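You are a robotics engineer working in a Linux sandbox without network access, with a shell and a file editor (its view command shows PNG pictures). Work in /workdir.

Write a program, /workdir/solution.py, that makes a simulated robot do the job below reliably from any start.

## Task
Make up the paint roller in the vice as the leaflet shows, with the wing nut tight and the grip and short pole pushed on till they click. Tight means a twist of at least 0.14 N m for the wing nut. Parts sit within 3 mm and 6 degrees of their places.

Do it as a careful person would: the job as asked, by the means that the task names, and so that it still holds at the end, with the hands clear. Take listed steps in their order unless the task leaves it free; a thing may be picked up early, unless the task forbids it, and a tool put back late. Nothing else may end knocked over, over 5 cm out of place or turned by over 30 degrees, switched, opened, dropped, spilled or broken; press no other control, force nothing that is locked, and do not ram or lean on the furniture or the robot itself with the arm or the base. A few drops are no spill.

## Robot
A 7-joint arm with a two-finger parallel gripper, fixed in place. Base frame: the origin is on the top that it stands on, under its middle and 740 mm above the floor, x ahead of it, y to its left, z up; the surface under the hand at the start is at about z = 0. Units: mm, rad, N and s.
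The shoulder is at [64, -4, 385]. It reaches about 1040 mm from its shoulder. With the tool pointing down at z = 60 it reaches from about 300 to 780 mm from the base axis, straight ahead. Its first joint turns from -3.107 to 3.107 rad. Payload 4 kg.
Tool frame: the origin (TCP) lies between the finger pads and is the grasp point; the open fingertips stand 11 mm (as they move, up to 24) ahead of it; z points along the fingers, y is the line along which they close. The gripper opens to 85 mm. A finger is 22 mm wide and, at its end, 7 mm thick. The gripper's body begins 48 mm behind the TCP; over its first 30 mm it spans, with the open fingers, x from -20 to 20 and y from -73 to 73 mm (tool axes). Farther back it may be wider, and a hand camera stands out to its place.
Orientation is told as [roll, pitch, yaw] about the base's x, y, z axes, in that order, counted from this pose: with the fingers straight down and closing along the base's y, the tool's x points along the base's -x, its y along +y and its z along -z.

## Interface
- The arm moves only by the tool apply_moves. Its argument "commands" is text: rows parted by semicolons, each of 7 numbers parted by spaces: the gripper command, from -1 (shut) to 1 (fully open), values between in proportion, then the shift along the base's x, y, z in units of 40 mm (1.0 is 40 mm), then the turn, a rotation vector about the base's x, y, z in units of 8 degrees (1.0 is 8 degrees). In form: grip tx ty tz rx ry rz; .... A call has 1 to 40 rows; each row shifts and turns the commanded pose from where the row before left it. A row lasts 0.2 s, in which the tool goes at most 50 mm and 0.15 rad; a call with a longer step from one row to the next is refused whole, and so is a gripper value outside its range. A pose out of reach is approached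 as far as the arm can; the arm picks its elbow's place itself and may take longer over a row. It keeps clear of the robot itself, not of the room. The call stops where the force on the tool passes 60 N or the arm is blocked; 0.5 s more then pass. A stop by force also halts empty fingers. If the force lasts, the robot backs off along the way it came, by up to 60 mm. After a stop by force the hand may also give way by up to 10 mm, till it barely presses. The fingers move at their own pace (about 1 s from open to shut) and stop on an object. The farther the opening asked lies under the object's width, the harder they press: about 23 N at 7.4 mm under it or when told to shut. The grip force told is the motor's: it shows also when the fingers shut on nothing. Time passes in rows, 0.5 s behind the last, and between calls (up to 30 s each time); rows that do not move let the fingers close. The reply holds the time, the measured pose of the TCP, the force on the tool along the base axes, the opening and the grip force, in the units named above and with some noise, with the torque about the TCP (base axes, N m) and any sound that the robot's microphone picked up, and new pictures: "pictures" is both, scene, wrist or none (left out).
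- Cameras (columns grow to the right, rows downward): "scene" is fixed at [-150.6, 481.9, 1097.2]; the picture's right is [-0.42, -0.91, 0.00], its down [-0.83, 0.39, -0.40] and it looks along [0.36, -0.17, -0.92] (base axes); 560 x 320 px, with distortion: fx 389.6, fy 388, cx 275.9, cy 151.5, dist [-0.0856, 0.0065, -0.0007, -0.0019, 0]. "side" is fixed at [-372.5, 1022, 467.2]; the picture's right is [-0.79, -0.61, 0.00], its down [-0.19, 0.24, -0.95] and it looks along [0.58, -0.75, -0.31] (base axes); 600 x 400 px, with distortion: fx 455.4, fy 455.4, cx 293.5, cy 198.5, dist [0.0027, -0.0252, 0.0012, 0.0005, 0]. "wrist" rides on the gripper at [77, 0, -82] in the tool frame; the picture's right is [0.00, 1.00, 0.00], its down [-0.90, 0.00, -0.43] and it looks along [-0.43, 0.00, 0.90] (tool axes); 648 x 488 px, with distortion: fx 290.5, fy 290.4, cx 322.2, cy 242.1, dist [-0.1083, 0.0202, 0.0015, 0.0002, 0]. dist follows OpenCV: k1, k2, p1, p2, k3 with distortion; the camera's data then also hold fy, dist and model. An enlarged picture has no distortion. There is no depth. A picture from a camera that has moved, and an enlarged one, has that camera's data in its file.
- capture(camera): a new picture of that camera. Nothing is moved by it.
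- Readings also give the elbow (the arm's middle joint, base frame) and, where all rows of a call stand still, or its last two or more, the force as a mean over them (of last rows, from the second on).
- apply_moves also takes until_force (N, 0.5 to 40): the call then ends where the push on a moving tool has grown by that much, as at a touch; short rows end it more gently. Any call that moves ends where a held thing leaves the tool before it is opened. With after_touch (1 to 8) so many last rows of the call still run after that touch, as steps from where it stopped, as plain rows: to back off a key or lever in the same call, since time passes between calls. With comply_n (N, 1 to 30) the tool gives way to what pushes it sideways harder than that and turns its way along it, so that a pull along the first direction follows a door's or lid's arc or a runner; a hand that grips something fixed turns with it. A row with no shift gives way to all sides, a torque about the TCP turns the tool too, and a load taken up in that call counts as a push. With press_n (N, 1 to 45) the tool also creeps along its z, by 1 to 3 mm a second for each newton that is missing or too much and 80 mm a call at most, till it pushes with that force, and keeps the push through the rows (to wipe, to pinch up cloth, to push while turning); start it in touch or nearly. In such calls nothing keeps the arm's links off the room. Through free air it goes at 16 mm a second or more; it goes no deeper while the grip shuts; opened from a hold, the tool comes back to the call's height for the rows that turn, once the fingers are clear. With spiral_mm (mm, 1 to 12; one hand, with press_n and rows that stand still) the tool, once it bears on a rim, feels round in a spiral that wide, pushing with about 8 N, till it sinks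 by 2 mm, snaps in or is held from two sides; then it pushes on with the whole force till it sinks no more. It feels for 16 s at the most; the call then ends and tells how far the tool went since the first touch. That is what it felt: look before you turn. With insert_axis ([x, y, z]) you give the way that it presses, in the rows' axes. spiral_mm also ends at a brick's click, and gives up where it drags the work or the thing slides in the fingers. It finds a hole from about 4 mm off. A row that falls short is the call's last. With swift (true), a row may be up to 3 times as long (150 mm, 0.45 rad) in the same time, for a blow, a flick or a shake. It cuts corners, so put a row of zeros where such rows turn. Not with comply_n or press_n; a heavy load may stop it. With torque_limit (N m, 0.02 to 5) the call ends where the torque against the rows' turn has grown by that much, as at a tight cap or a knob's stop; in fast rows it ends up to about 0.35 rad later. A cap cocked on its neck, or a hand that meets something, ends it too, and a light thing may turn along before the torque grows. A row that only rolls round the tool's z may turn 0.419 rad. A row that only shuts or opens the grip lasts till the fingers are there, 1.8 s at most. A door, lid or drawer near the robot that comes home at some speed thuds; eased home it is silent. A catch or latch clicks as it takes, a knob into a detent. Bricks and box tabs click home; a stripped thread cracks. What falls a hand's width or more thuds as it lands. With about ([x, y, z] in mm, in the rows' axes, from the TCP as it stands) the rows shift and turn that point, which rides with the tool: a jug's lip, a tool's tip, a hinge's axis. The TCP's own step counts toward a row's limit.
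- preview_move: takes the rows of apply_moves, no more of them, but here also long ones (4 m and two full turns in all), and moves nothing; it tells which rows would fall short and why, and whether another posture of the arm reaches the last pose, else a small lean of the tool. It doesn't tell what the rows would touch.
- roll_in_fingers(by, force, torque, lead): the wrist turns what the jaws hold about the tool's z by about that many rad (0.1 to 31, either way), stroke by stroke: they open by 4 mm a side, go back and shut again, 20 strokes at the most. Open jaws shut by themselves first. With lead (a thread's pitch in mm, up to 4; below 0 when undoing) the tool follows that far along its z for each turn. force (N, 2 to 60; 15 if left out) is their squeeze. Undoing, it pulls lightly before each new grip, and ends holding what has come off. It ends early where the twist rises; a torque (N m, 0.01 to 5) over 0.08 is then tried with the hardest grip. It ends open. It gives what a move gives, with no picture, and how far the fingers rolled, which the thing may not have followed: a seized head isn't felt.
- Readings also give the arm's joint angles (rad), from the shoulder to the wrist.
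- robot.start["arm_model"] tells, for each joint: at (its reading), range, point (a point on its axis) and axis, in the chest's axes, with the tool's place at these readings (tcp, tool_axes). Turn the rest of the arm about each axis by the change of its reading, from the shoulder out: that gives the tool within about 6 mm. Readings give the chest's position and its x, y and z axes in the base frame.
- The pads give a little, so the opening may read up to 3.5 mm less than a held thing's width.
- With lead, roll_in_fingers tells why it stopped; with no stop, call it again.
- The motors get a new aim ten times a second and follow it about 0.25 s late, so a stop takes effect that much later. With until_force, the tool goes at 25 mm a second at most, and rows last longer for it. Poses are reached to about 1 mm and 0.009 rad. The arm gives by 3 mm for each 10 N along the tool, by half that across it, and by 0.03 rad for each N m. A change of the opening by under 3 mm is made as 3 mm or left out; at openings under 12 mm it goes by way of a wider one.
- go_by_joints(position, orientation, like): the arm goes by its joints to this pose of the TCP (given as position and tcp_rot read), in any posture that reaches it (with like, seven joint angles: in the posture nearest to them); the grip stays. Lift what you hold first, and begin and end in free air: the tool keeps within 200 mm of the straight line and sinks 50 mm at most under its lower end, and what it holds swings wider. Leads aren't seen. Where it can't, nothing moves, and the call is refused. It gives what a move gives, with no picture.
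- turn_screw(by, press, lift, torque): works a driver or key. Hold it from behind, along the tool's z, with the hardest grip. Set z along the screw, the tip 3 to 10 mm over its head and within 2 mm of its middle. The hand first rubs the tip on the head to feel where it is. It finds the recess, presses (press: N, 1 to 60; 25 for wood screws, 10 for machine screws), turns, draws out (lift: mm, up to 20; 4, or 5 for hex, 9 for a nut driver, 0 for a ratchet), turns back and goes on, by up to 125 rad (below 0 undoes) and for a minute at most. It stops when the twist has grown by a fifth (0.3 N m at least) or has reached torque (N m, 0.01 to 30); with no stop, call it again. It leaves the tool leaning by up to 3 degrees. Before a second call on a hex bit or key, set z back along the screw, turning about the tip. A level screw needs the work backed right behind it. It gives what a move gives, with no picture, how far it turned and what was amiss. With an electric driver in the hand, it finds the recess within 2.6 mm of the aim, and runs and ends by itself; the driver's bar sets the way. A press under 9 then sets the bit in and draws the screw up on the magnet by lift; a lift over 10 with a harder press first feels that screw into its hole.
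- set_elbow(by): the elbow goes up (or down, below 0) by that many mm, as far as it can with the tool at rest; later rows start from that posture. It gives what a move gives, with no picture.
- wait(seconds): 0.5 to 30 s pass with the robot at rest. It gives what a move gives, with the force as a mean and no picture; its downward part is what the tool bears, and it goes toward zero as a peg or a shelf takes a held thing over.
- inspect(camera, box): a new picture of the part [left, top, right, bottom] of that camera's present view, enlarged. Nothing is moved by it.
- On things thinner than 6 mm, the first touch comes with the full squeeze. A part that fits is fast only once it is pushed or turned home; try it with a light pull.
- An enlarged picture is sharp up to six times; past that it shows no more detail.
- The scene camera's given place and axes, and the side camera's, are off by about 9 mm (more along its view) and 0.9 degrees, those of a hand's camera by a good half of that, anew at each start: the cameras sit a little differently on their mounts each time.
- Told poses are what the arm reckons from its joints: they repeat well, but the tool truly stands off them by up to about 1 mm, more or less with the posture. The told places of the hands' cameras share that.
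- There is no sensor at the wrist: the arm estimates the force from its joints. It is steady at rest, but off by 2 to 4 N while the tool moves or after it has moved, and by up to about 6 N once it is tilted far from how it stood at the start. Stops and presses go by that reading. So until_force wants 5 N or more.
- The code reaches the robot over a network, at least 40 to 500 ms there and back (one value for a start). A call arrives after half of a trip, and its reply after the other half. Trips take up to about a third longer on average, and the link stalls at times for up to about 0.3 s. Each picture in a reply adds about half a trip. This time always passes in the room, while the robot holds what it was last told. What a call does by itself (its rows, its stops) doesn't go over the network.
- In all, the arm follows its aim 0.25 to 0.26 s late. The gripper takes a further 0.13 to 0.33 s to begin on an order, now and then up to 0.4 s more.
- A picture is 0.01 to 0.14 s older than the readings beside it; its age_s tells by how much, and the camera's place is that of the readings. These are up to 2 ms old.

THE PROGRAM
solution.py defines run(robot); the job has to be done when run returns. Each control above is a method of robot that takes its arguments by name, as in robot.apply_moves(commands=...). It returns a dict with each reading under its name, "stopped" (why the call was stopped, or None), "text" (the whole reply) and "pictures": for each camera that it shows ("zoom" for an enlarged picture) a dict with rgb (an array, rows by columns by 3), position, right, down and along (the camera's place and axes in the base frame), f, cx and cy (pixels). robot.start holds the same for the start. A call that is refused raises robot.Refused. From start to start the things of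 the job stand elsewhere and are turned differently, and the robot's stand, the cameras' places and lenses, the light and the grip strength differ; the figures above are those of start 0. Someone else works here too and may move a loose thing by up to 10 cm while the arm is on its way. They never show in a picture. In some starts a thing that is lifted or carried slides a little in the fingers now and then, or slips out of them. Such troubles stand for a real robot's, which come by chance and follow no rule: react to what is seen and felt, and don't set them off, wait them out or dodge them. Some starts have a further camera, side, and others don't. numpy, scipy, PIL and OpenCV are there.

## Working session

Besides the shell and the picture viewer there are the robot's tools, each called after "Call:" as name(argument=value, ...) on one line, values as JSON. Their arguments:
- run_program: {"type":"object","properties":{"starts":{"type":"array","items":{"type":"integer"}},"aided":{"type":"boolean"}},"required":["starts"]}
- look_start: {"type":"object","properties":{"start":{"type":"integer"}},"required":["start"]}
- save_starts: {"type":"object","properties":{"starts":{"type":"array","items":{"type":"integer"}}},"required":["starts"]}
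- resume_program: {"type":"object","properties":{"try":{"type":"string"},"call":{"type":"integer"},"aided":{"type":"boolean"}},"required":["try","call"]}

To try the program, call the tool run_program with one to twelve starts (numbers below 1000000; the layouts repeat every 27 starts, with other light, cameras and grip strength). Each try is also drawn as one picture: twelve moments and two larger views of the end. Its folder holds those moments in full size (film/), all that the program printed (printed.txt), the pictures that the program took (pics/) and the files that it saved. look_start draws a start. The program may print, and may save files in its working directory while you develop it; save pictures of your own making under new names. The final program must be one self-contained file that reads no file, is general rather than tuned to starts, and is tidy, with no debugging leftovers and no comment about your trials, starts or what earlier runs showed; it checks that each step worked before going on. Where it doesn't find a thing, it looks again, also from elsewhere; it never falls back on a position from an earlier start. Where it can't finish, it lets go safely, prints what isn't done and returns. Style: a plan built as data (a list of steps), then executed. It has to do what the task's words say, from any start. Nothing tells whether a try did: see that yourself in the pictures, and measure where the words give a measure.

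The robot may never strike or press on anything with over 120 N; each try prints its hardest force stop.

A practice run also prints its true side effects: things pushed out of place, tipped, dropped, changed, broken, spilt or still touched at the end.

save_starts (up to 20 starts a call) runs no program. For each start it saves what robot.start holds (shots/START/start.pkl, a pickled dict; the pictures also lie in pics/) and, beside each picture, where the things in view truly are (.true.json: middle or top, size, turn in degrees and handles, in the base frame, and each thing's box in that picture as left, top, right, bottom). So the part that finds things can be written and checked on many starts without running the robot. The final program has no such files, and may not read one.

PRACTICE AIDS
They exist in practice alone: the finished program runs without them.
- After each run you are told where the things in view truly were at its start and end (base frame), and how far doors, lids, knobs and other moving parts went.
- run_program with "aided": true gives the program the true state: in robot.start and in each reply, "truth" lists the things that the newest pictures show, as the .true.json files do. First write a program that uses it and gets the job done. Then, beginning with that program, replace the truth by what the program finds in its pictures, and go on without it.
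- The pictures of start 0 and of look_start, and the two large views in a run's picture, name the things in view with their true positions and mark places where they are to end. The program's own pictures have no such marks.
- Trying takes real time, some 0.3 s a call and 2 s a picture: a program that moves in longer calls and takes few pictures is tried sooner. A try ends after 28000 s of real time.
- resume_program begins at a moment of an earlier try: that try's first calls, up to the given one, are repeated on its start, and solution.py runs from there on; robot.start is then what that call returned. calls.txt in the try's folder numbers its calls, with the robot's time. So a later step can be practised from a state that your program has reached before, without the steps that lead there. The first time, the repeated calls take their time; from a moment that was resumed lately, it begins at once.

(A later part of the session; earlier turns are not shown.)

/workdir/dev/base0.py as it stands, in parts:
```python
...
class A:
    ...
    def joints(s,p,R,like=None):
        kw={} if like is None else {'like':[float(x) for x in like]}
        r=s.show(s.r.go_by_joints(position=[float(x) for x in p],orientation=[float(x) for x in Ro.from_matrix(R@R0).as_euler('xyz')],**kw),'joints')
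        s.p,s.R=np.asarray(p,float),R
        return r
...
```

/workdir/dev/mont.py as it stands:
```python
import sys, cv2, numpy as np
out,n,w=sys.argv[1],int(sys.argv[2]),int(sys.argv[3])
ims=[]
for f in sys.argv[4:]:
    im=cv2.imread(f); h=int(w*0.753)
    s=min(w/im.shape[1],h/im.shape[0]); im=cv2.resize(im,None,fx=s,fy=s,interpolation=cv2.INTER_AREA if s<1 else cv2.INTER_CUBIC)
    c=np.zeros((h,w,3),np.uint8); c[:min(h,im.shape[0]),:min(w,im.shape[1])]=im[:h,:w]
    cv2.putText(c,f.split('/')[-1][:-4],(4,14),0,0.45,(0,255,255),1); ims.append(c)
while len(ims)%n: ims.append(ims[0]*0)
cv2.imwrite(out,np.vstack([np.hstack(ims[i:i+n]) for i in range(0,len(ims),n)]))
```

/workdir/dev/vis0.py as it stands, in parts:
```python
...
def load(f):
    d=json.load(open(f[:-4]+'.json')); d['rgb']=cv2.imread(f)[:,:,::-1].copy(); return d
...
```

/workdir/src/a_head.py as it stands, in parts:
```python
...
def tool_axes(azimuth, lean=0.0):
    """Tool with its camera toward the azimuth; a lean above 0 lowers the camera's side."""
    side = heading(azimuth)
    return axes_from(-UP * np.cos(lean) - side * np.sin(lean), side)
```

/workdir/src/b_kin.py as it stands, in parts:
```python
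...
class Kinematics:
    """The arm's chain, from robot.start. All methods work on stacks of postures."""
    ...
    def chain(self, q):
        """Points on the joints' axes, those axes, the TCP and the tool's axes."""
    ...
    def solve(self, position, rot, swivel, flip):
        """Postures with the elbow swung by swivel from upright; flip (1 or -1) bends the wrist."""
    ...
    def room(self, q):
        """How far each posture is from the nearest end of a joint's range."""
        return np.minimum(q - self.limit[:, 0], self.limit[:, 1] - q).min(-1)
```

View /workdir/start0/pics/000_scene.png

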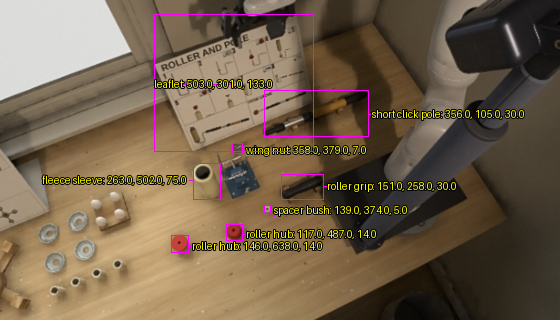

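View /workdir/start0/pics/000_wrist.png

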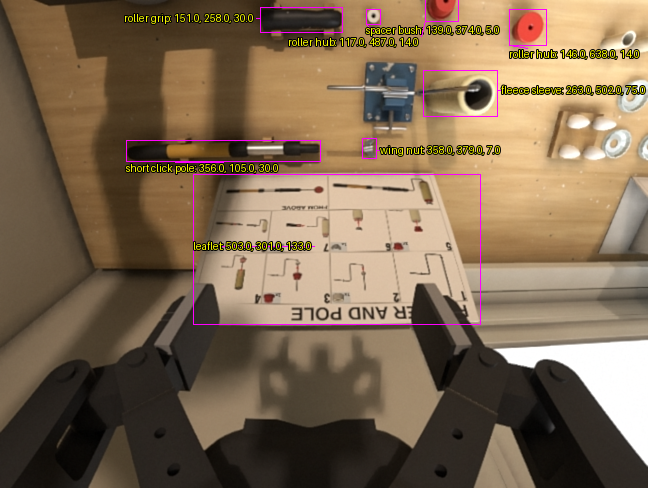

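View /workdir/start0/pics/000_side.png

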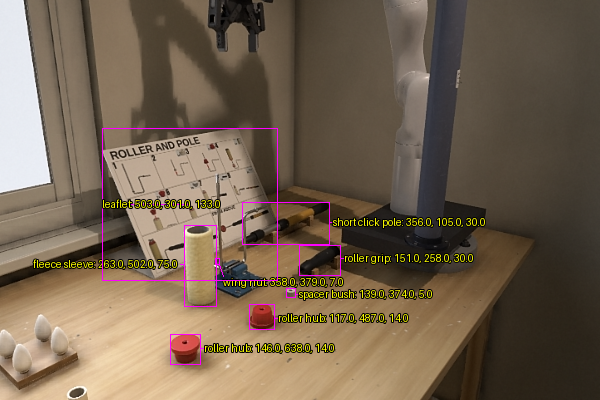

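```bash
cd /workdir; ls shots/2 shots/2/pics; cat shots/2/pics/*scene.true.json | head -60; cat chk.py; ls runs/003_start0/pics runs/004_start0/pics | head -150; python3 dev/mont.py pics/m.png 4 480 shots/{0,1,2,3,4,5,6,7,8,9,10,11,12,13}/pics/*wrist.png;  python3 dev/mont.py pics/m2.png 4 480 shots/{0,1,2,3,4,5,6,7,8,9,10,11,12,13}/pics/*scene.png
```

```text
shots/2:
pics
start.pkl

shots/2/pics:
000_scene.json
000_scene.png
000_scene.true.json
000_side.json
000_side.png
000_side.true.json
000_wrist.json
000_wrist.png
000_wrist.true.json
{"time_s": 0.0, "things": [{"name": "spacer bush", "centre": [68.0, 421.0, 5.0], "size": [20.0, 20.0, 10.0], "yaw": 136.0, "tilt": 0, "foot_top_z": [0.0, 10.0], "box": [269, 180, 274, 187]}, {"name": "roller hub", "centre": [192.0, 515.0, 14.0], "size": [46.0, 46.0, 28.0], "yaw": 88.0, "tilt": 0, "foot_top_z": [0.0, 28.0], "box": [234, 149, 248, 161]}, {"name": "fleece sleeve", "centre": [413.0, 606.0, 75.0], "size": [54.0, 54.0, 150.0], "yaw": 39.0, "tilt": 0, "foot_top_z": [0.0, 150.0], "box": [197, 79, 218, 111]}, {"name": "roller hub", "centre": [214.0, 709.0, 14.0], "size": [46.0, 46.0, 28.0], "yaw": 71.0, "tilt": 180, "foot_top_z": [0.0, 28.0], "box": [180, 148, 193, 160]}, {"name": "wing nut", "centre": [273.0, 630.0, 7.0], "size": [36.0, 14.0, 22.0], "yaw": 129.0, "tilt": 90, "foot_top_z": [0.0, 14.0], "box": [203, 133, 212, 142]}, {"name": "roller grip", "centre": [201.0, 308.0, 30.0], "size": [32.0, 32.0, 125.0], "yaw": -177.0, "tilt": 90, "foot_top_z": [13.0, 47.0], "box": [280, 136, 315, 148]}, {"name": "short click pole", "centre": [406.0, 155.0, 30.0], "size": [30.0, 30.0, 360.0], "yaw": 180.0, "tilt": 90, "foot_top_z": [14.0, 46.0], "box": [281, 79, 375, 96]}, {"name": "leaflet", "centre": [558.0, 337.0, 133.0], "size":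 [420.0, 193.0, 265.0], "yaw": -87.0, "tilt": 0, "foot_top_z": [0.0, 265.0], "box": [212, 4, 332, 93]}]}import pickle, numpy as np
from scipy.spatial.transform import Rotation as Ro
np.set_printoptions(precision=3,suppress=True,linewidth=200)
R0=np.diag([-1.,1,-1])
for s in range(14):
    d=pickle.load(open(f'shots/{s}/start.pkl','rb'))
    w=d['pictures']['wrist']
    R=Ro.from_euler('xyz',d['tcp_rot']).as_matrix()@R0
    C=np.array([w['right'],w['down'],w['along']]).T
    print(s,R.T@(w['position']-d['position']),R.T@C[:,2],R.T@C[:,0],w['f'],w['fy'],w['cx'],w['cy'],w['dist'], d['pictures']['scene']['f'], d['pictures']['side']['position'])
print(d.keys(), w.keys())
for s in (0,4,9):
    d=pickle.load(open(f'shots/{s}/start.pkl','rb')); m=d['arm_model']
    # bring to zero configuration
    P=np.array(m['point']);A=np.array(m['axis']);t=np.array(m['tcp']);T=np.array(m['tool_axes']).T
    for i in range(6,-1,-1):
        Q=Ro.from_rotvec(A[i]/np.linalg.norm(A[i])*-m['at'][i]).as_matrix()
        P[i+1:]=(P[i+1:]-P[i])@Q.T+P[i];A[i+1:]=A[i+1:]@Q.T;t=Q@(t-P[i])+P[i];T=Q@T
    print(P,A,t,T,sep='\n')
runs/003_start0/pics:
000_scene.json
000_scene.png
000_side.json
000_side.png
000_wrist.json
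000_wrist.png
001_wrist.json
001_wrist.png
002_zoom.json
002_zoom.png
003_wrist.json
003_wrist.png
005_zoom.json
005_zoom.png
006_wrist.json
006_wrist.png
007_zoom.json
007_zoom.png
008_wrist.json
008_wrist.png
010_zoom.json
010_zoom.png
011_wrist.json
011_wrist.png
012_zoom.json
012_zoom.png
014_wrist.json
014_wrist.png
015_zoom.json
015_zoom.png
016_wrist.json
016_wrist.png
018_wrist.json
018_wrist.png
019_wrist.json
019_wrist.png
020_wrist.json
020_wrist.png
022_wrist.json
022_wrist.png
023_wrist.json
023_wrist.png
025_wrist.json
025_wrist.png
026_wrist.json
026_wrist.png
027_wrist.json
027_wrist.png

runs/004_start0/pics:
000_scene.json
000_scene.png
000_side.json
000_side.png
000_wrist.json
000_wrist.png
001_wrist.json
001_wrist.png
002_wrist.json
002_wrist.png
003_wrist.json
003_wrist.png
006_wrist.json
006_wrist.png
007_zoom.json
007_zoom.png
008_wrist.json
008_wrist.png
010_zoom.json
010_zoom.png
011_wrist.json
011_wrist.png
012_zoom.json
012_zoom.png
015_wrist.json
015_wrist.png
016_zoom.json
016_zoom.png
017_zoom.json
017_zoom.png
018_wrist.json
018_wrist.png
020_zoom.json
020_zoom.png
021_zoom.json
021_zoom.png
024_wrist.json
024_wrist.png
026_zoom.json
026_zoom.png
028_wrist.json
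028_wrist.png
030_zoom.json
030_zoom.png
031_wrist.json
031_wrist.png
032_zoom.json
032_zoom.png
035_wrist.json
035_wrist.png
036_zoom.json
036_zoom.png
038_wrist.json
038_wrist.png
040_zoom.json
040_zoom.png
041_wrist.json
041_wrist.png
042_zoom.json
042_zoom.png
043_wrist.json
043_wrist.png
045_zoom.json
045_zoom.png
046_zoom.json
046_zoom.png
047_zoom.json
047_zoom.png
048_zoom.json
048_zoom.png
```

View /workdir/pics/m.png

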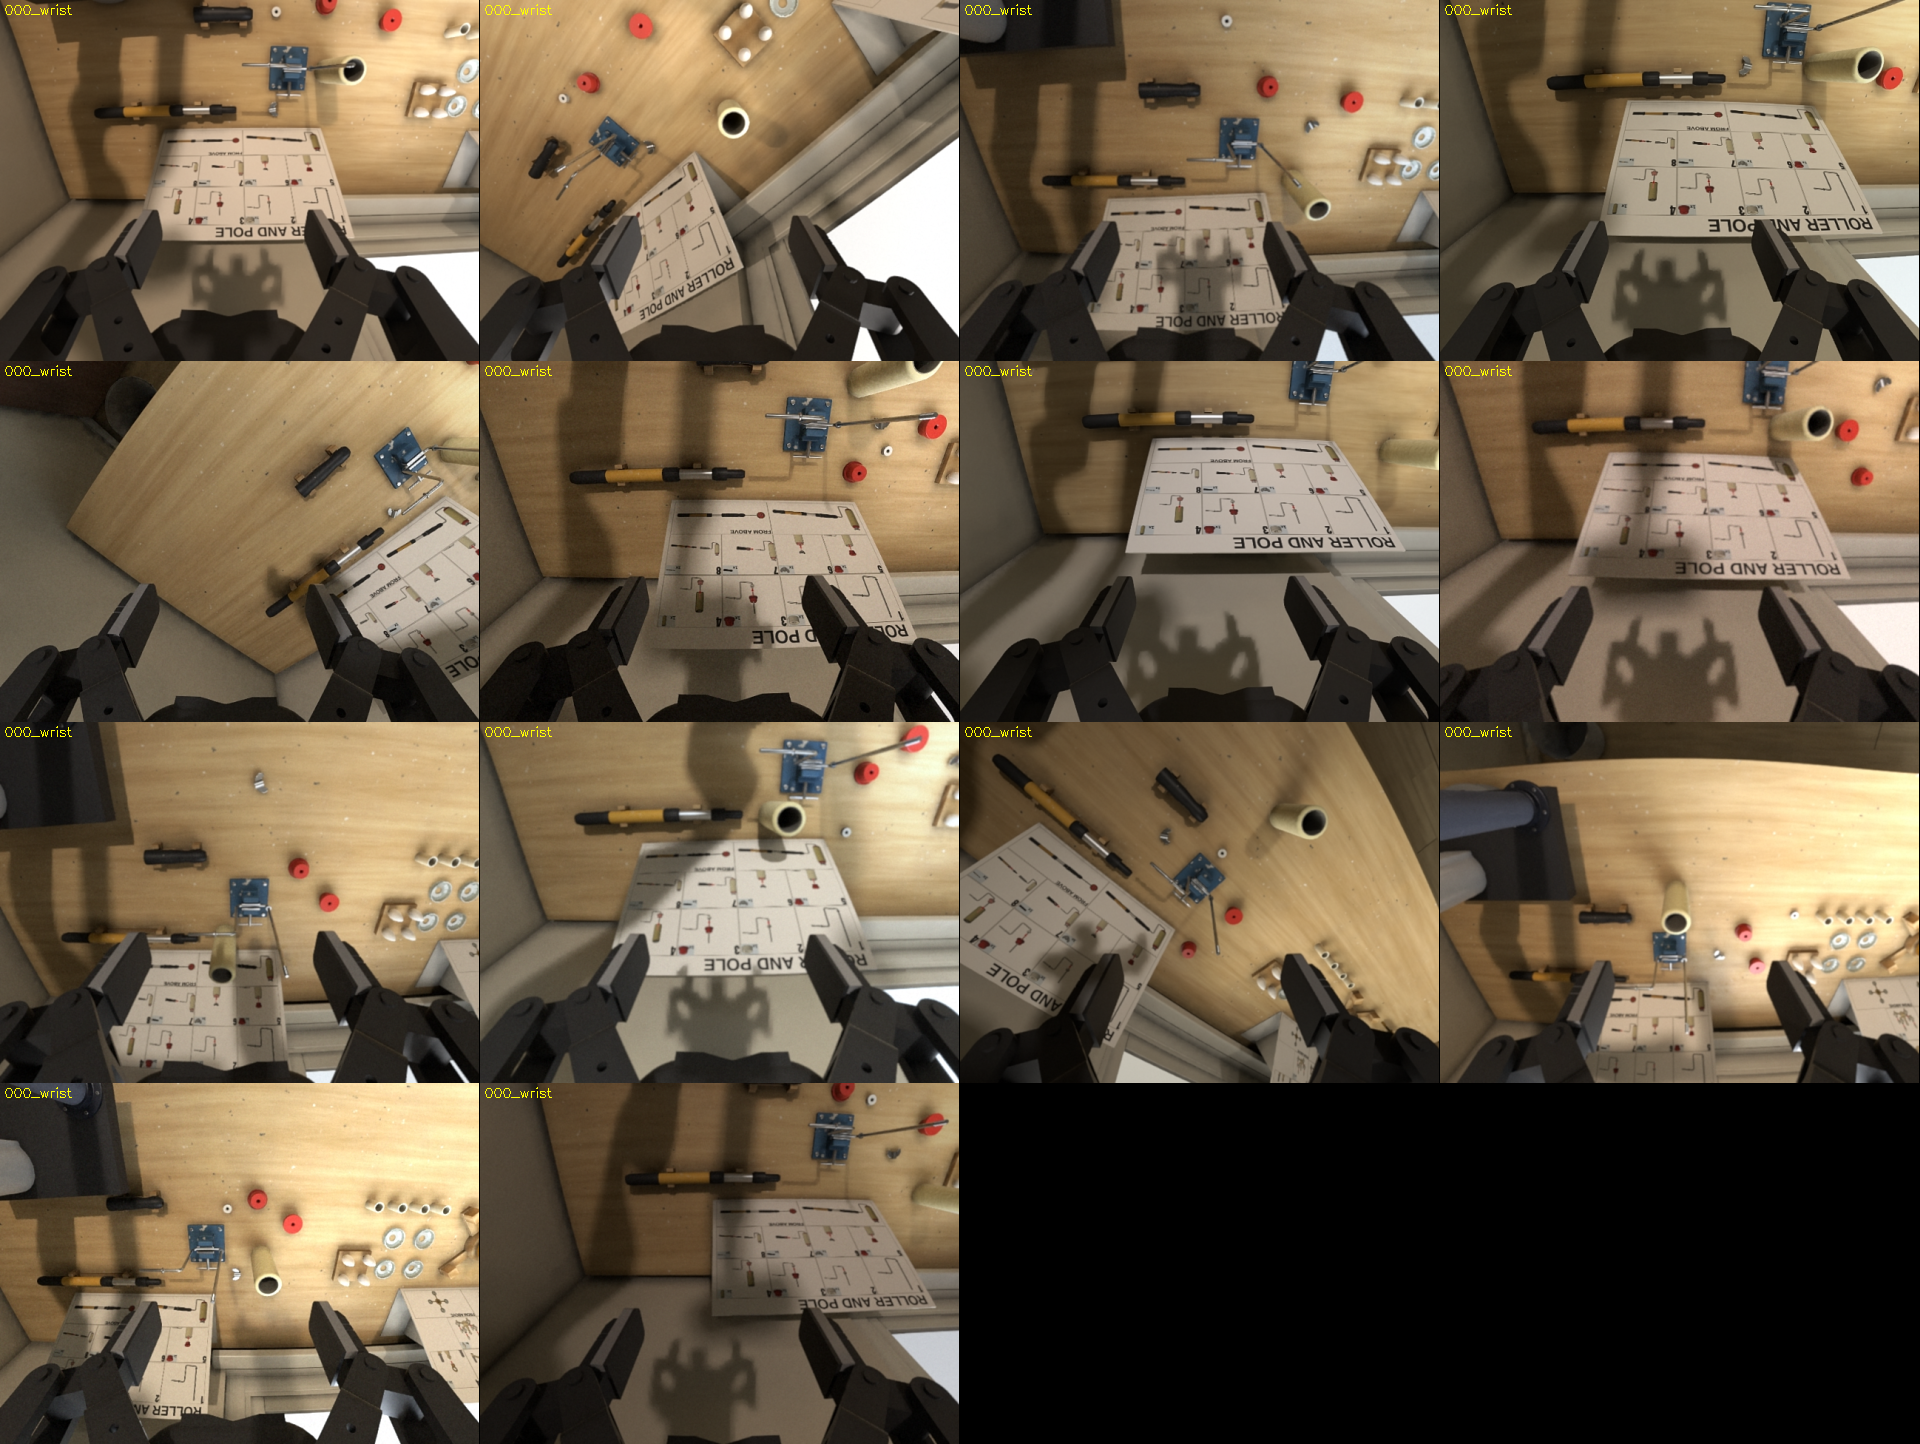

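View /workdir/pics/m2.png

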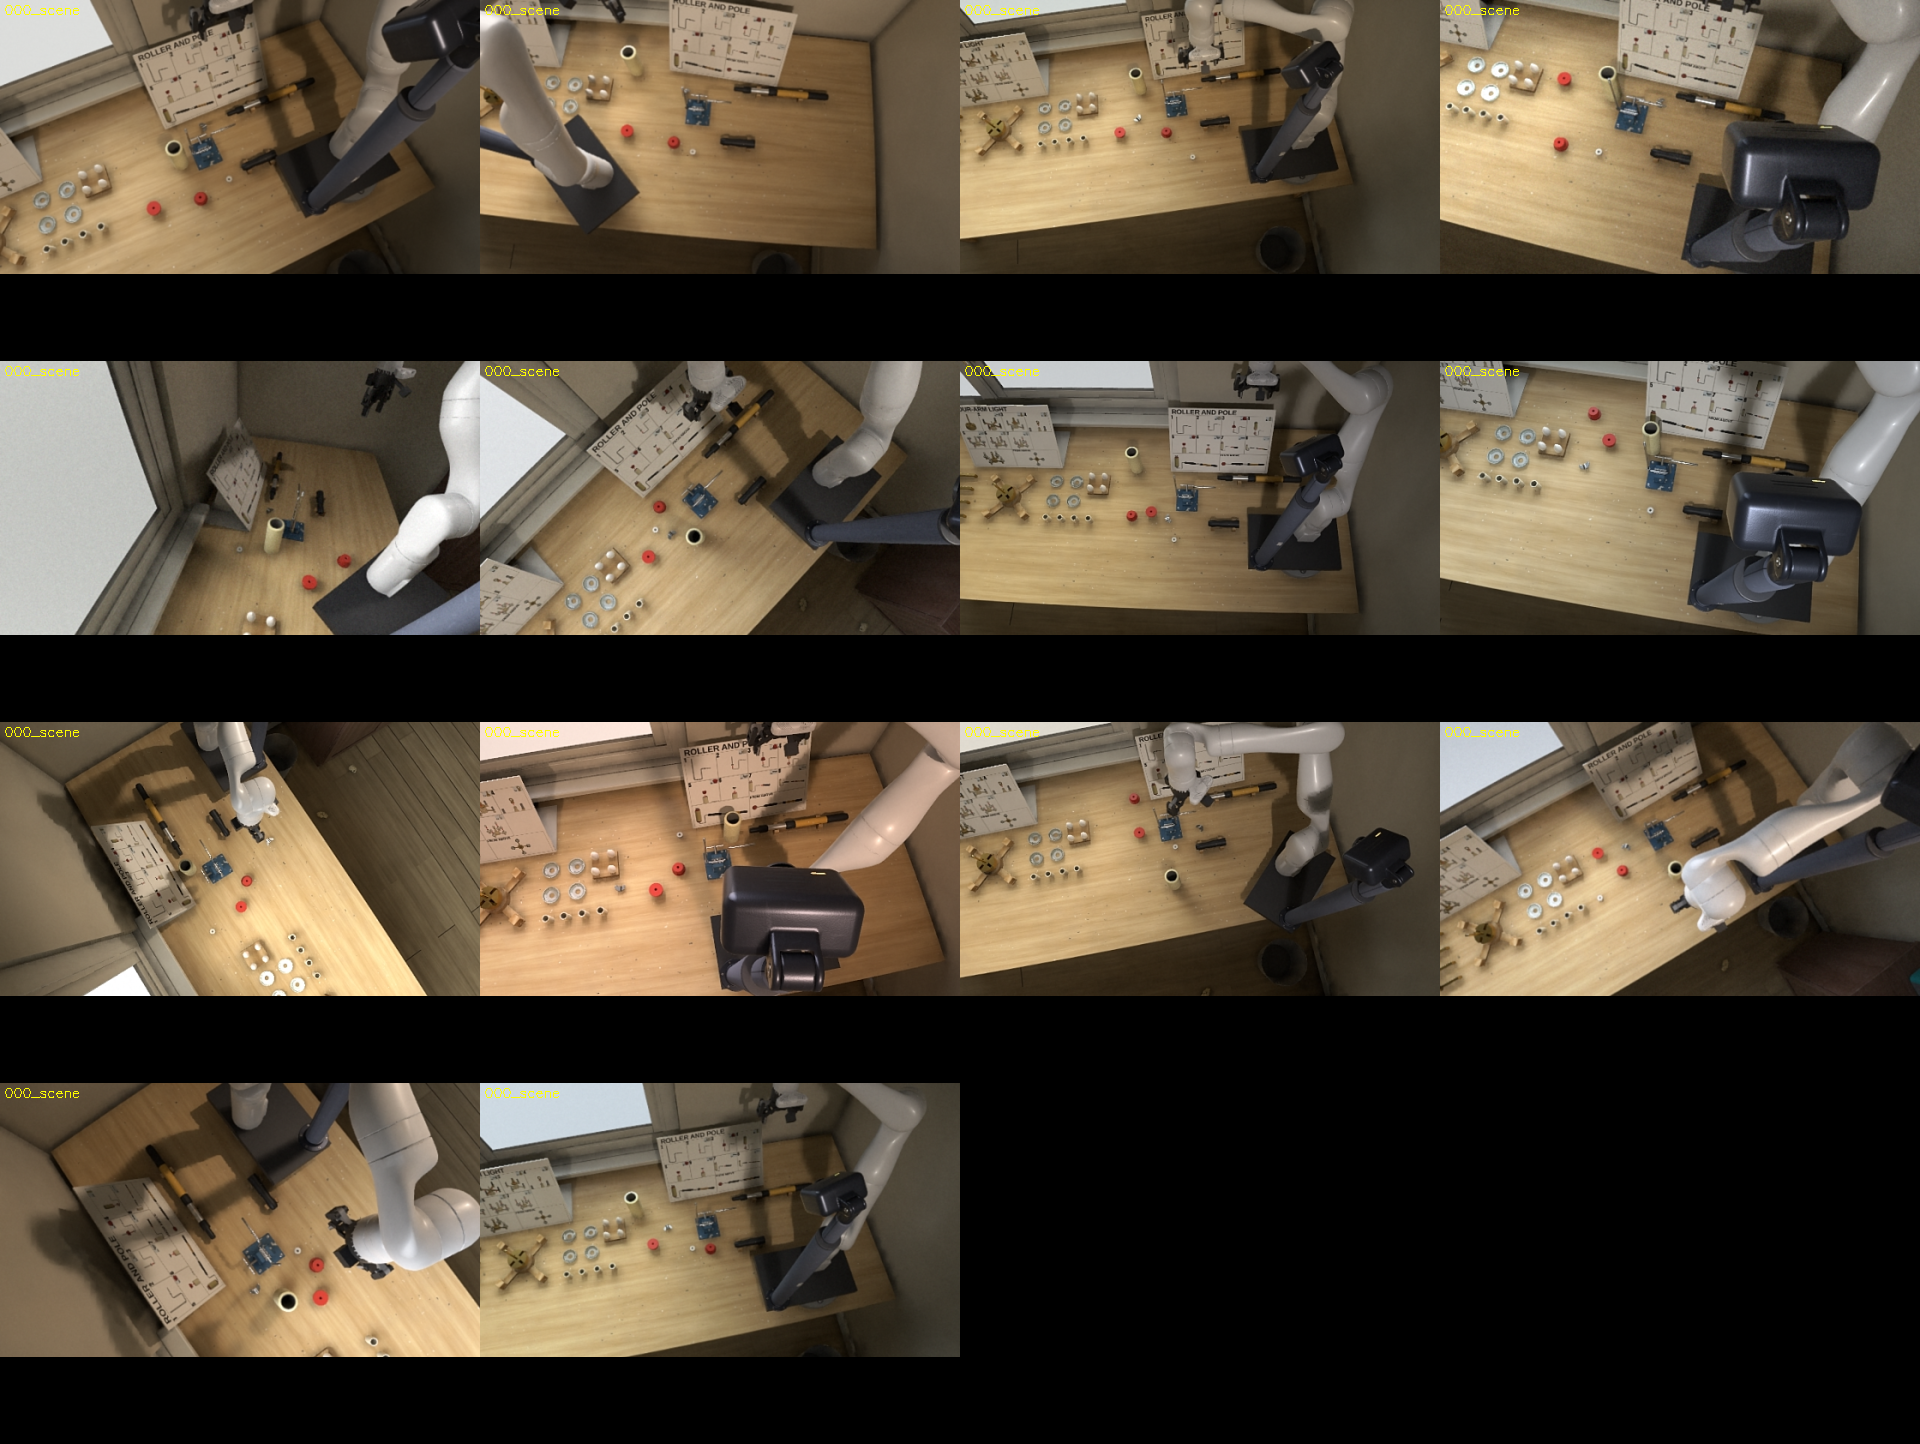

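```bash
cd /workdir; cat > dev/lay.py <<'E'
import json,glob,pickle,numpy as np
np.set_printoptions(precision=1,suppress=True,linewidth=200)
def things(s):
    T={}
    for f in glob.glob(f'shots/{s}/pics/*.true.json'):
        for t in json.load(open(f))['things']:
            T[t['name']+(str(t['tilt']) if 'hub' in t['name'] else '')]=t
    return T
def frame(T):
    g=np.array(T['roller grip']['centre'][:2]);p=np.array(T['short click pole']['centre'][:2])
    a=np.arctan2(*(p-g)[::-1])-np.arctan2(-153,205); a=np.radians(round(np.degrees(a)/5)*5)
    R=np.array([[np.cos(a),-np.sin(a)],[np.sin(a),np.cos(a)]]); return g-R@[-109,-192.5],R,a
if __name__=='__main__':
  for s in range(14):
    T=things(s); d=pickle.load(open(f'shots/{s}/start.pkl','rb'))
    if 'roller grip' not in T or 'short click pole' not in T: print(s,'?',list(T), d['position']); continue
    o,R,a=frame(T)
    print(s,'axle',o,np.degrees(a),'j1',R.T@(np.array([60,0])-o),'tcp',d['position'],{k.split()[-1]:[int(x) for x in R.T@(np.array(t['centre'][:2])-o)]+([int(t['yaw']-np.degrees(a))] if k in('wing nut','roller grip','short click pole','leaflet') else []) for k,t in T.items()})
E
python3 dev/lay.py; python3 dev/mont.py pics/m.png 4 480 runs/004_start0/pics/0{07,10,12,16,17,20,21,26,30,32,36,40,42,45,46,47}_zoom.png
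```

```text
0 axle [260.  450.5] 0.0 j1 [-200.  -450.5] tcp [357.9, 284.8, 482.6] {'bush': [-121, -76], 'hub0': [-143, 36], 'sleeve': [3, 51], 'hub180': [-114, 187], 'nut': [98, -71, -168], 'grip': [-109, -192, -177], 'pole': [96, -345, -180], 'leaflet': [243, -149, -89]}
1 ? [] [393.0, 237.3, 430.9]
2 axle [310.  500.5] 0.0 j1 [-250.  -500.5] tcp [265.7, 360.5, 410.6] {'bush': [-242, -79], 'hub0': [-118, 14], 'sleeve': [103, 105], 'hub180': [-96, 208], 'nut': [-37, 129, 129], 'grip': [-109, -192, -177], 'pole': [96, -345, 180], 'leaflet': [248, -163, -87]}
3 axle [310.  500.5] 0.0 j1 [-250.  -500.5] tcp [487.3, 240.2, 405.8] {'bush': [-138, 29], 'hub0': [-140, 154], 'sleeve': [66, 37], 'hub180': [78, 210], 'nut': [69, -119, -11], 'grip': [-109, -192, -177], 'pole': [96, -345, -180], 'leaflet': [239, -161, -91]}
4 axle [360.   77.2] 45.0 j1 [-266.7  157.5] tcp [445.8, -310.9, 390.3] {'bush': [175, 95], 'hub0': [-194, 58], 'sleeve': [64, 61], 'hub180': [-70, 170], 'nut': [96, -116, -138], 'grip': [-109, -192, -177], 'pole': [96, -344, -180]}
5 axle [310.  400.5] 0.0 j1 [-250.  -400.5] tcp [416.2, 184.6, 390.6] {'bush': [41, 146], 'hub0': [89, 78], 'sleeve': [-84, 57], 'hub180': [-12, 227], 'nut': [-12, 118, -88], 'grip': [-109, -192, -177], 'pole': [96, -345, -180], 'leaflet': [252, -112, -90]}
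6 axle [210.  500.5] 0.0 j1 [-150.  -500.5] tcp [426.5, 227.4, 443.7] {'bush': [-176, 5], 'hub0': [-78, 187], 'sleeve': [146, 186], 'hub180': [-64, 105], 'nut': [-86, 35, 21], 'grip': [-109, -192, -177], 'pole': [96, -345, -180], 'leaflet': [230, -173, -90]}
7 axle [310.  400.5] 0.0 j1 [-250.  -400.5] tcp [512.6, 178.4, 442.9] {'bush': [-125, -26], 'hub0': [195, 233], 'sleeve': [96, 4], 'hub180': [94, 154], 'nut': [-6, 220, 126], 'grip': [-109, -192, -177], 'pole': [96, -345, 180], 'leaflet': [254, -166, -91]}
8 axle [310.  500.5] 0.0 j1 [-250.  -500.5] tcp [160.0, 431.0, 385.5] {'bush': [154, 167], 'hub0': [-75, 69], 'sleeve': [98, -99], 'hub180': [2, 145], 'nut': [-245, -22, -162], 'grip': [-109, -192, -177], 'pole': [96, -345, -180]}
9 axle [310.  200.5] 0.0 j1 [-250.  -200.5] tcp [451.3, -6.0, 421.0] {'bush': [130, 76], 'hub0': [4, 95], 'sleeve': [96, -102], 'hub180': [-61, 177], 'nut': [-32, 300, 83], 'grip': [-109, -192, -177], 'pole': [96, -345, -180], 'leaflet': [249, -179, -88]}
10 axle [572.2 134. ] -45.0 j1 [-267.4 -457. ] tcp [447.2, 106.6, 424.2] {'bush': [-84, -47], 'hub0': [167, 88], 'sleeve': [-234, -15], 'hub180': [1, 88], 'nut': [-21, -165, 216], 'grip': [-108, -192, 183], 'pole': [96, -344, 180]}
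11 ? [] [25.0, 440.5, 403.9]
12 ? [] [146.6, 436.0, 427.5]
13 axle [310.  400.5] 0.0 j1 [-250.  -400.5] tcp [449.9, 94.4, 477.9] {'bush': [-82, 38], 'hub0': [-98, -33], 'sleeve': [122, 239], 'hub180': [-39, 192], 'nut': [29, 124, -80], 'grip': [-109, -192, -177], 'pole': [96, -345, -180]}
```

View /workdir/pics/m.png

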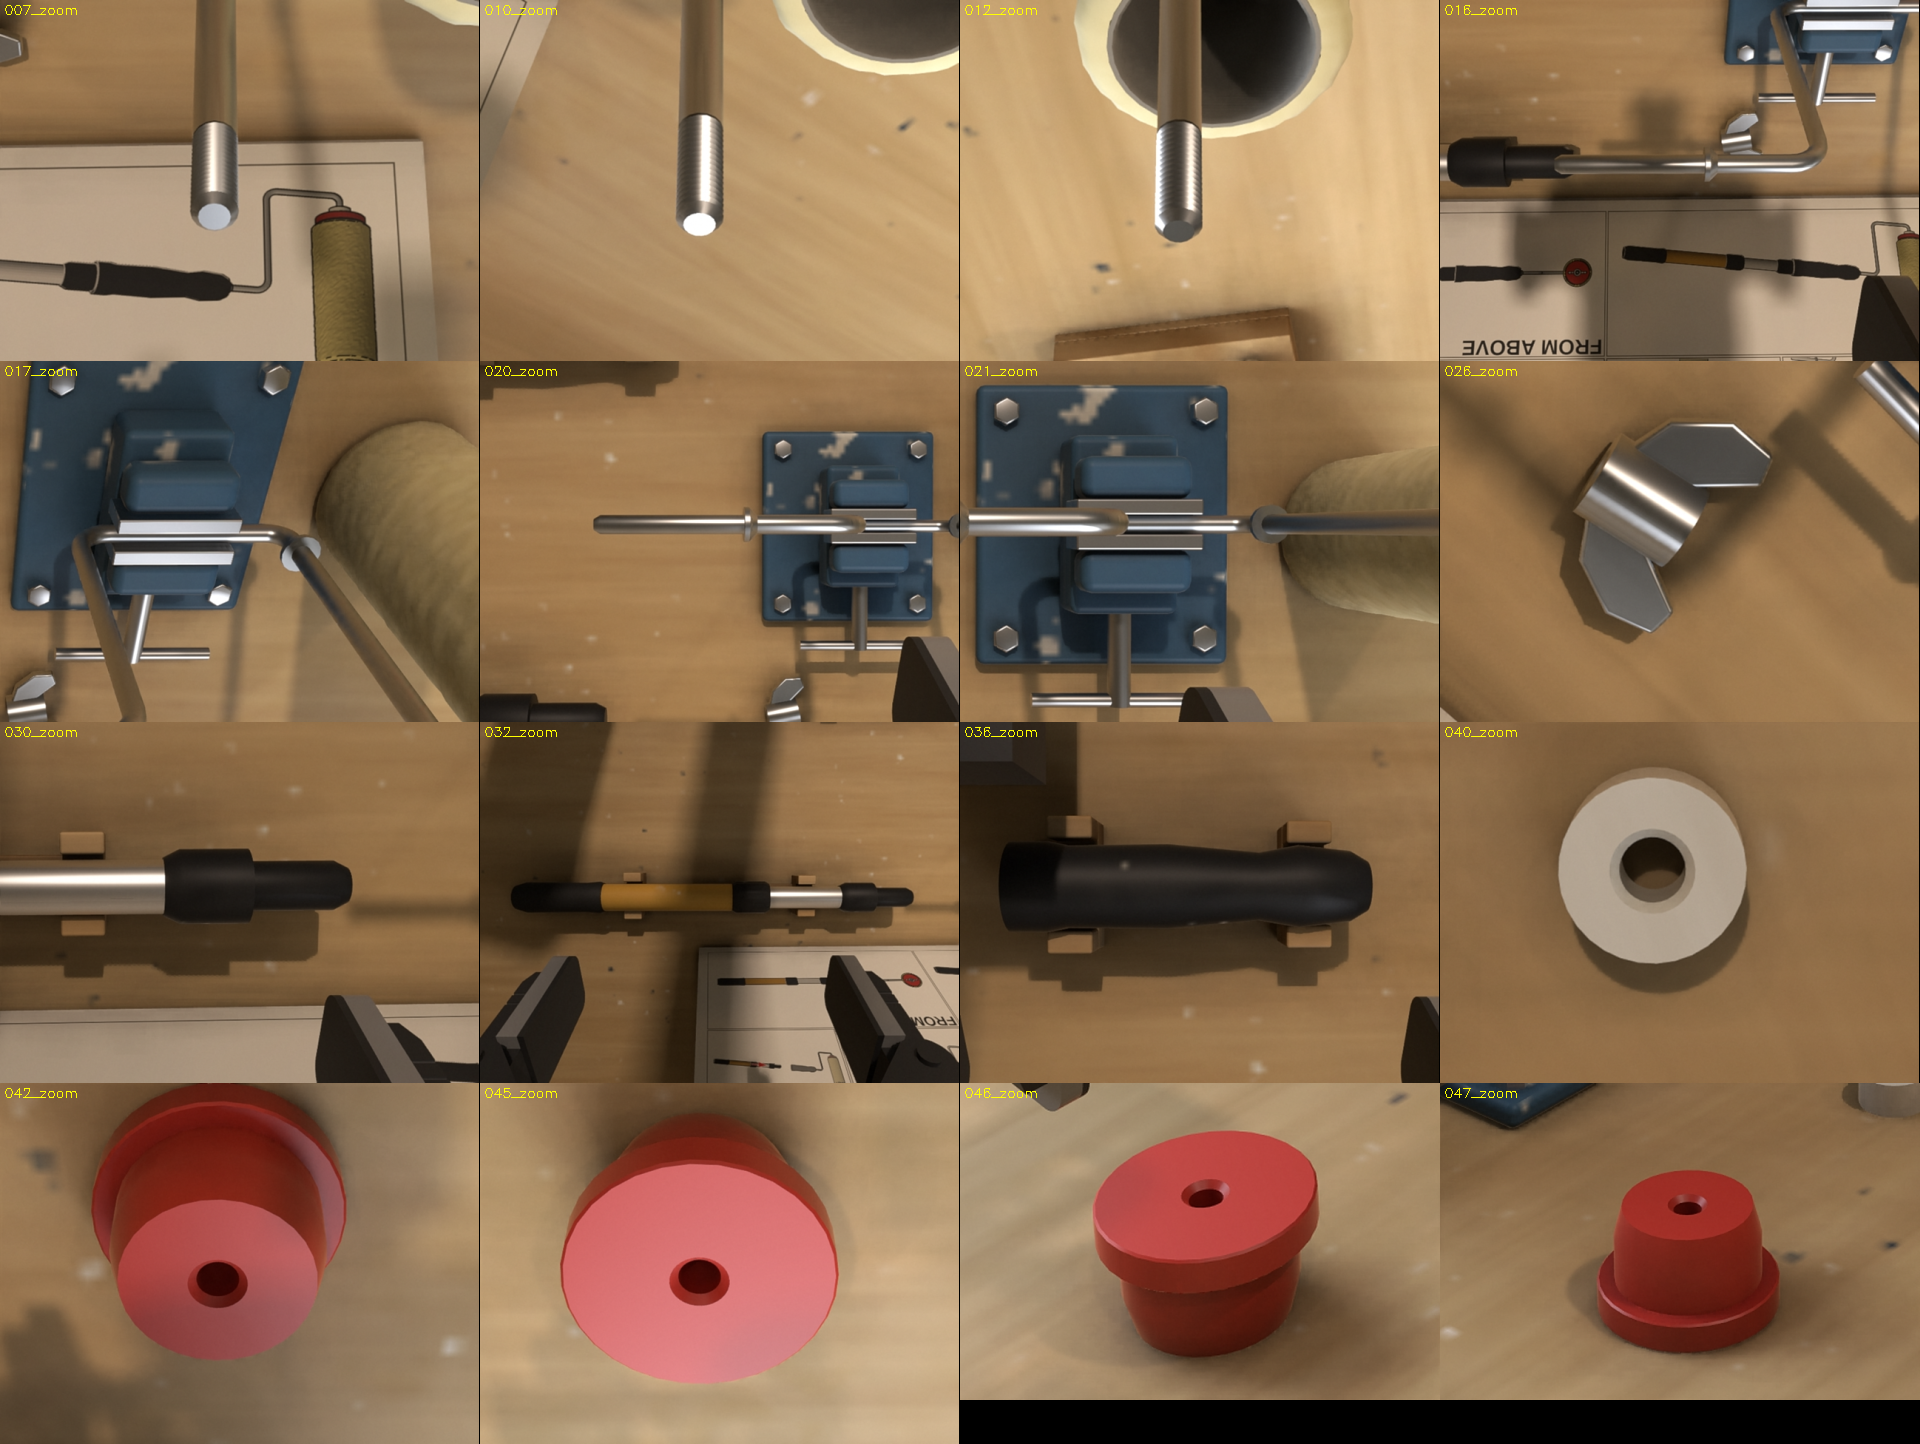

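```bash
cd /workdir; cat dev/e8.py dev/e9.py | head -120; cat src/a_head.py src/b_kin.py dev/base0.py > solution.py; cat >> solution.py <<'E'
def run(robot):
    k=Kinematics(robot.start); a=A(robot)
    def to(q):
        _,_,p,R=k.chain(np.array([q])); 
        try:
            r=a.joints(p[0],R[0],like=q); print('   want',np.round(q,3),'err',np.round(np.array(r['joint angles'])-q,3), np.round(r['position']-p[0],1))
        except robot.Refused as e: print('refused',e)
    def at(p,az,lean,sw,flip=1):
        q,ok=k.solve(np.array([p],float),tool_axes(az,lean)[None],np.array([sw]),flip); print(ok,k.room(q)); to(q[0])
    at([300,380,450],0.5,0,0)
    at([300,380,450],0.5,0,0.4)
    at([300,380,450],0.5,0,-0.4)
    at([300,380,450],0.5,0,-0.35)
    at([300,380,450],2.5,0,0)
    at([300,380,450],-2.5,0,0)
    at([120,500,300],2.5,0,0)
    at([120,500,120],2.5,0,0)
    at([120,500,70],2.5,0,0)
    at([120,560,30],2.5,0,0.2)
    at([120,560,200],2.5,0.6,0.0)
    at([120,560,400],2.5,0.6,0.0,-1)
    at([120,560,400],2.5,0.0,0.0,1)
E
```

```text
def run(robot):
    a=A(robot); AX=np.array([260,450.5,0.]); a.g=-1
    a.go(g=op(48),hold=0); a.by([0,0,70])
    R=ori(-90); a.joints([170,258,330],R,like=[1,0.5,0,1.8,0,0.9,1])
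    a.go([151,258,80],g=op(50)); a.go([151,258,35],step=10); r=a.go(g=-1,hold=0); r=a.go([151,258,153],pictures='wrist'); tr(r,'grip')
    a.go([260,215,153]); r=a.go([260,226,153],step=5,hold=2,pictures='wrist'); tr(r,'grip'); a.zoom_at('wrist',[260,295,148],50); a.zoom_at('side',[260,295,148],100)
    for y in (236,246,256,266,272,275,278,281,284,287,290):
        r=a.go([260,y,153],step=3,hold=3,pictures='wrist'); tr(r,'grip')
        if 'click' in r['text'] or r['stopped']: break
    a.zoom_at('wrist',[260,335,148],50); a.zoom_at('side',[260,295,148],100)
    a.by([0,-4,0],hold=2); a.by([0,-3,0],hold=2);r=a.by([0,-3,0],hold=2,pictures='wrist'); tr(r,'grip')
def run(robot):
    a=A(robot); a.g=-1
    a.go(g=op(55),hold=0); a.by([0,0,70])
    R=ori(-90); a.go([356,105,230],R)
    a.go([356,105,80],g=op(50)); a.go([356,105,35],step=10); r=a.go(g=-1,hold=0); r=a.go([356,105,153],pictures='both'); tr(r,'pole')
    R=rot([0,np.radians(15),0])@R; o=-R[:,2]*5
    a.go(np.array([356,15,148])+o,R)
    a.go(np.array([260,15,148])+o); r=a.go(np.array([260,28,148])+o,step=5,hold=2,pictures='both'); tr(r,'pole'); a.zoom_at('side',[260,200,148],100)
    for y in (38,46,54,60,64,67,70,73,76,79,82,85,88):
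        r=a.go(np.array([260,y,148])+o,step=3,hold=3,pictures='wrist'); tr(r,'pole')
        if 'heard' in r['text'] or r['stopped']: break
    a.zoom_at('side',[260,200,148],100)
    a.sync(); a.go(np.array(a.last['position']),hold=2)
    a.by([0,-10,0],hold=2); a.go(g=op(55),hold=0); r=a.by([0,0,100],pictures='both'); tr(r,'pole','grip'); a.zoom_at('side',[260,250,148],300)
```

Call:
run_program(starts=[0], aided=true)

```text
start 0: the program ran to its end; ended at 60 s after 13 calls; force stops 0; side effects: none; picture: runs/016_start0/film.png
truly, at the start (base frame, mm): spacer bush middle [139.0, 374.0, 5.0], turned 126.0 degrees; roller hub middle [117.0, 487.0, 14.0], turned 20.0 degrees; fleece sleeve middle [263.0, 502.0, 75.0], turned 23.0 degrees; roller hub middle [146.0, 638.0, 14.0], turned 127.0 degrees; wing nut middle [358.0, 379.0, 7.0], turned -168.0 degrees; roller grip middle [151.0, 258.0, 30.0], turned -177.0 degrees; short click pole middle [356.0, 105.0, 30.0], turned -180.0 degrees; leaflet middle [503.0, 301.0, 133.0], turned -89.0 degrees
truly, at the end (base frame, mm): spacer bush middle [139.0, 374.0, 5.0], turned 126.0 degrees; roller hub middle [117.0, 487.0, 14.0], turned 20.0 degrees; fleece sleeve middle [263.0, 502.0, 75.0], turned 23.0 degrees; roller hub middle [146.0, 638.0, 14.0], turned 127.0 degrees; wing nut middle [358.0, 379.0, 7.0], turned -168.0 degrees; roller grip middle [151.0, 258.0, 30.0], turned -177.0 degrees; short click pole middle [356.0, 105.0, 30.0], turned -180.0 degrees
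]
[ True] [0.55]
5 joints t 24.9 p [300.1, 380.0, 449.9] rot [0.0, 0.002, -0.646] F [-1.0, 0.0, -0.8] T [0.16, -0.09, -0.11] w 85.0 0.1 q [1.004, 0.33, 0.0, 1.318, -0.003, 1.496, 1.494]  
   want [ 1.    0.33  0.    1.32 -0.    1.5   1.5 ] err [-0.  0. -0.  0. -0.  0. -0.] [ 0.1  0.  -0.1]
[ True] [0.28]
6 joints t 29.6 p [300.1, 379.9, 450.3] rot [0.003, 0.0, 0.637] F [-1.8, -1.3, -1.3] T [0.19, -0.32, -0.23] w 85.0 0.0 q [0.965, 0.33, -0.056, 1.316, 0.016, 1.496, 2.761]  
   want [ 1.    0.33  0.    1.32 -0.    1.5   2.78] err [-0.04  0.   -0.06 -0.    0.02  0.   -0.02] [ 0.1 -0.1  0.3]
[ True] [0.91]
7 joints t 35.7 p [120.2, 500.0, 299.6] rot [-0.003, -0.002, -0.642] F [0.4, -0.5, -0.8] T [0.17, -0.09, -0.17] w 85.0 0.0 q [1.443, 0.552, -0.007, 1.461, 0.005, 1.133, 1.047]  
   want [ 1.45  0.55  0.    1.47 -0.    1.13  1.05] err [-0.01  0.   -0.01 -0.    0.01  0.01 -0.  ] [ 0.2  0.  -0.4]
[ True] [0.88]
8 joints t 38.0 p [120.2, 499.9, 119.6] rot [-0.003, -0.002, -0.642] F [0.0, -0.9, -0.2] T [0.21, -0.04, -0.07] w 85.0 0.0 q [1.447, 0.817, -0.003, 1.644, 0.005, 0.686, 1.047]  
   want [ 1.45  0.81 -0.    1.65  0.    0.68  1.05] err [-0.    0.   -0.   -0.    0.01  0.01 -0.  ] [ 0.2 -0.1 -0.4]
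[ True] [0.88]
9 joints t 39.5 p [119.6, 499.7, 69.4] rot [-0.003, -0.002, -0.642] F [-0.8, -0.9, 0.5] T [0.2, -0.13, -0.12] w 85.0 0.2 q [1.443, 0.913, -0.009, 1.651, 0.014, 0.583, 1.038]  
   want [ 1.45  0.91 -0.    1.66  0.    0.58  1.05] err [-0.01  0.   -0.01 -0.01  0.01  0.01 -0.01] [-0.4 -0.3 -0.6]
[ True] [1.11]
10 joints t 41.4 p [119.7, 560.2, 29.5] rot [0.0, -0.002, -0.642] F [-0.6, -0.4, 1.2] T [0.16, -0.03, -0.06] w 85.0 0.0 q [1.333, 1.093, -0.239, 1.398, 0.339, 0.693, 0.789]  
   want [ 1.34  1.09 -0.23  1.4   0.32  0.69  0.81] err [-0.01  0.   -0.01 -0.    0.02  0.01 -0.02] [-0.3  0.2 -0.5]
[ True] [0.41]
11 joints t 45.2 p [120.6, 560.3, 200.6] rot [0.005, -0.601, -0.644] F [-1.9, -2.8, -2.4] T [0.14, -0.33, 0.12] w 85.0 0.0 q [1.684, 1.11, -0.012, 0.838, 0.433, 1.628, 0.735]  
   want [1.69 1.11 0.   0.84 0.42 1.63 0.74] err [-0.01 -0.   -0.01  0.    0.01  0.   -0.01] [0.6 0.3 0.6]
[ True] [-0.07]
12 joints t 59.2 p [120.3, 558.0, 399.4] rot [0.009, -0.595, -0.645] F [0.0, -2.4, 0.2] T [0.25, 0.03, 0.01] w 85.0 0.0 q [1.798, 1.007, 0.534, 0.452, -3.058, -2.049, -2.039]  
   want [ 1.69  1.02 -0.    0.39 -2.64 -2.12 -2.15] err [ 0.11 -0.01  0.53  0.07 -0.41  0.07  0.11] [ 0.3 -2.  -0.6]
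[ True] [0.52]
refused it found no way there; nothing moved
```

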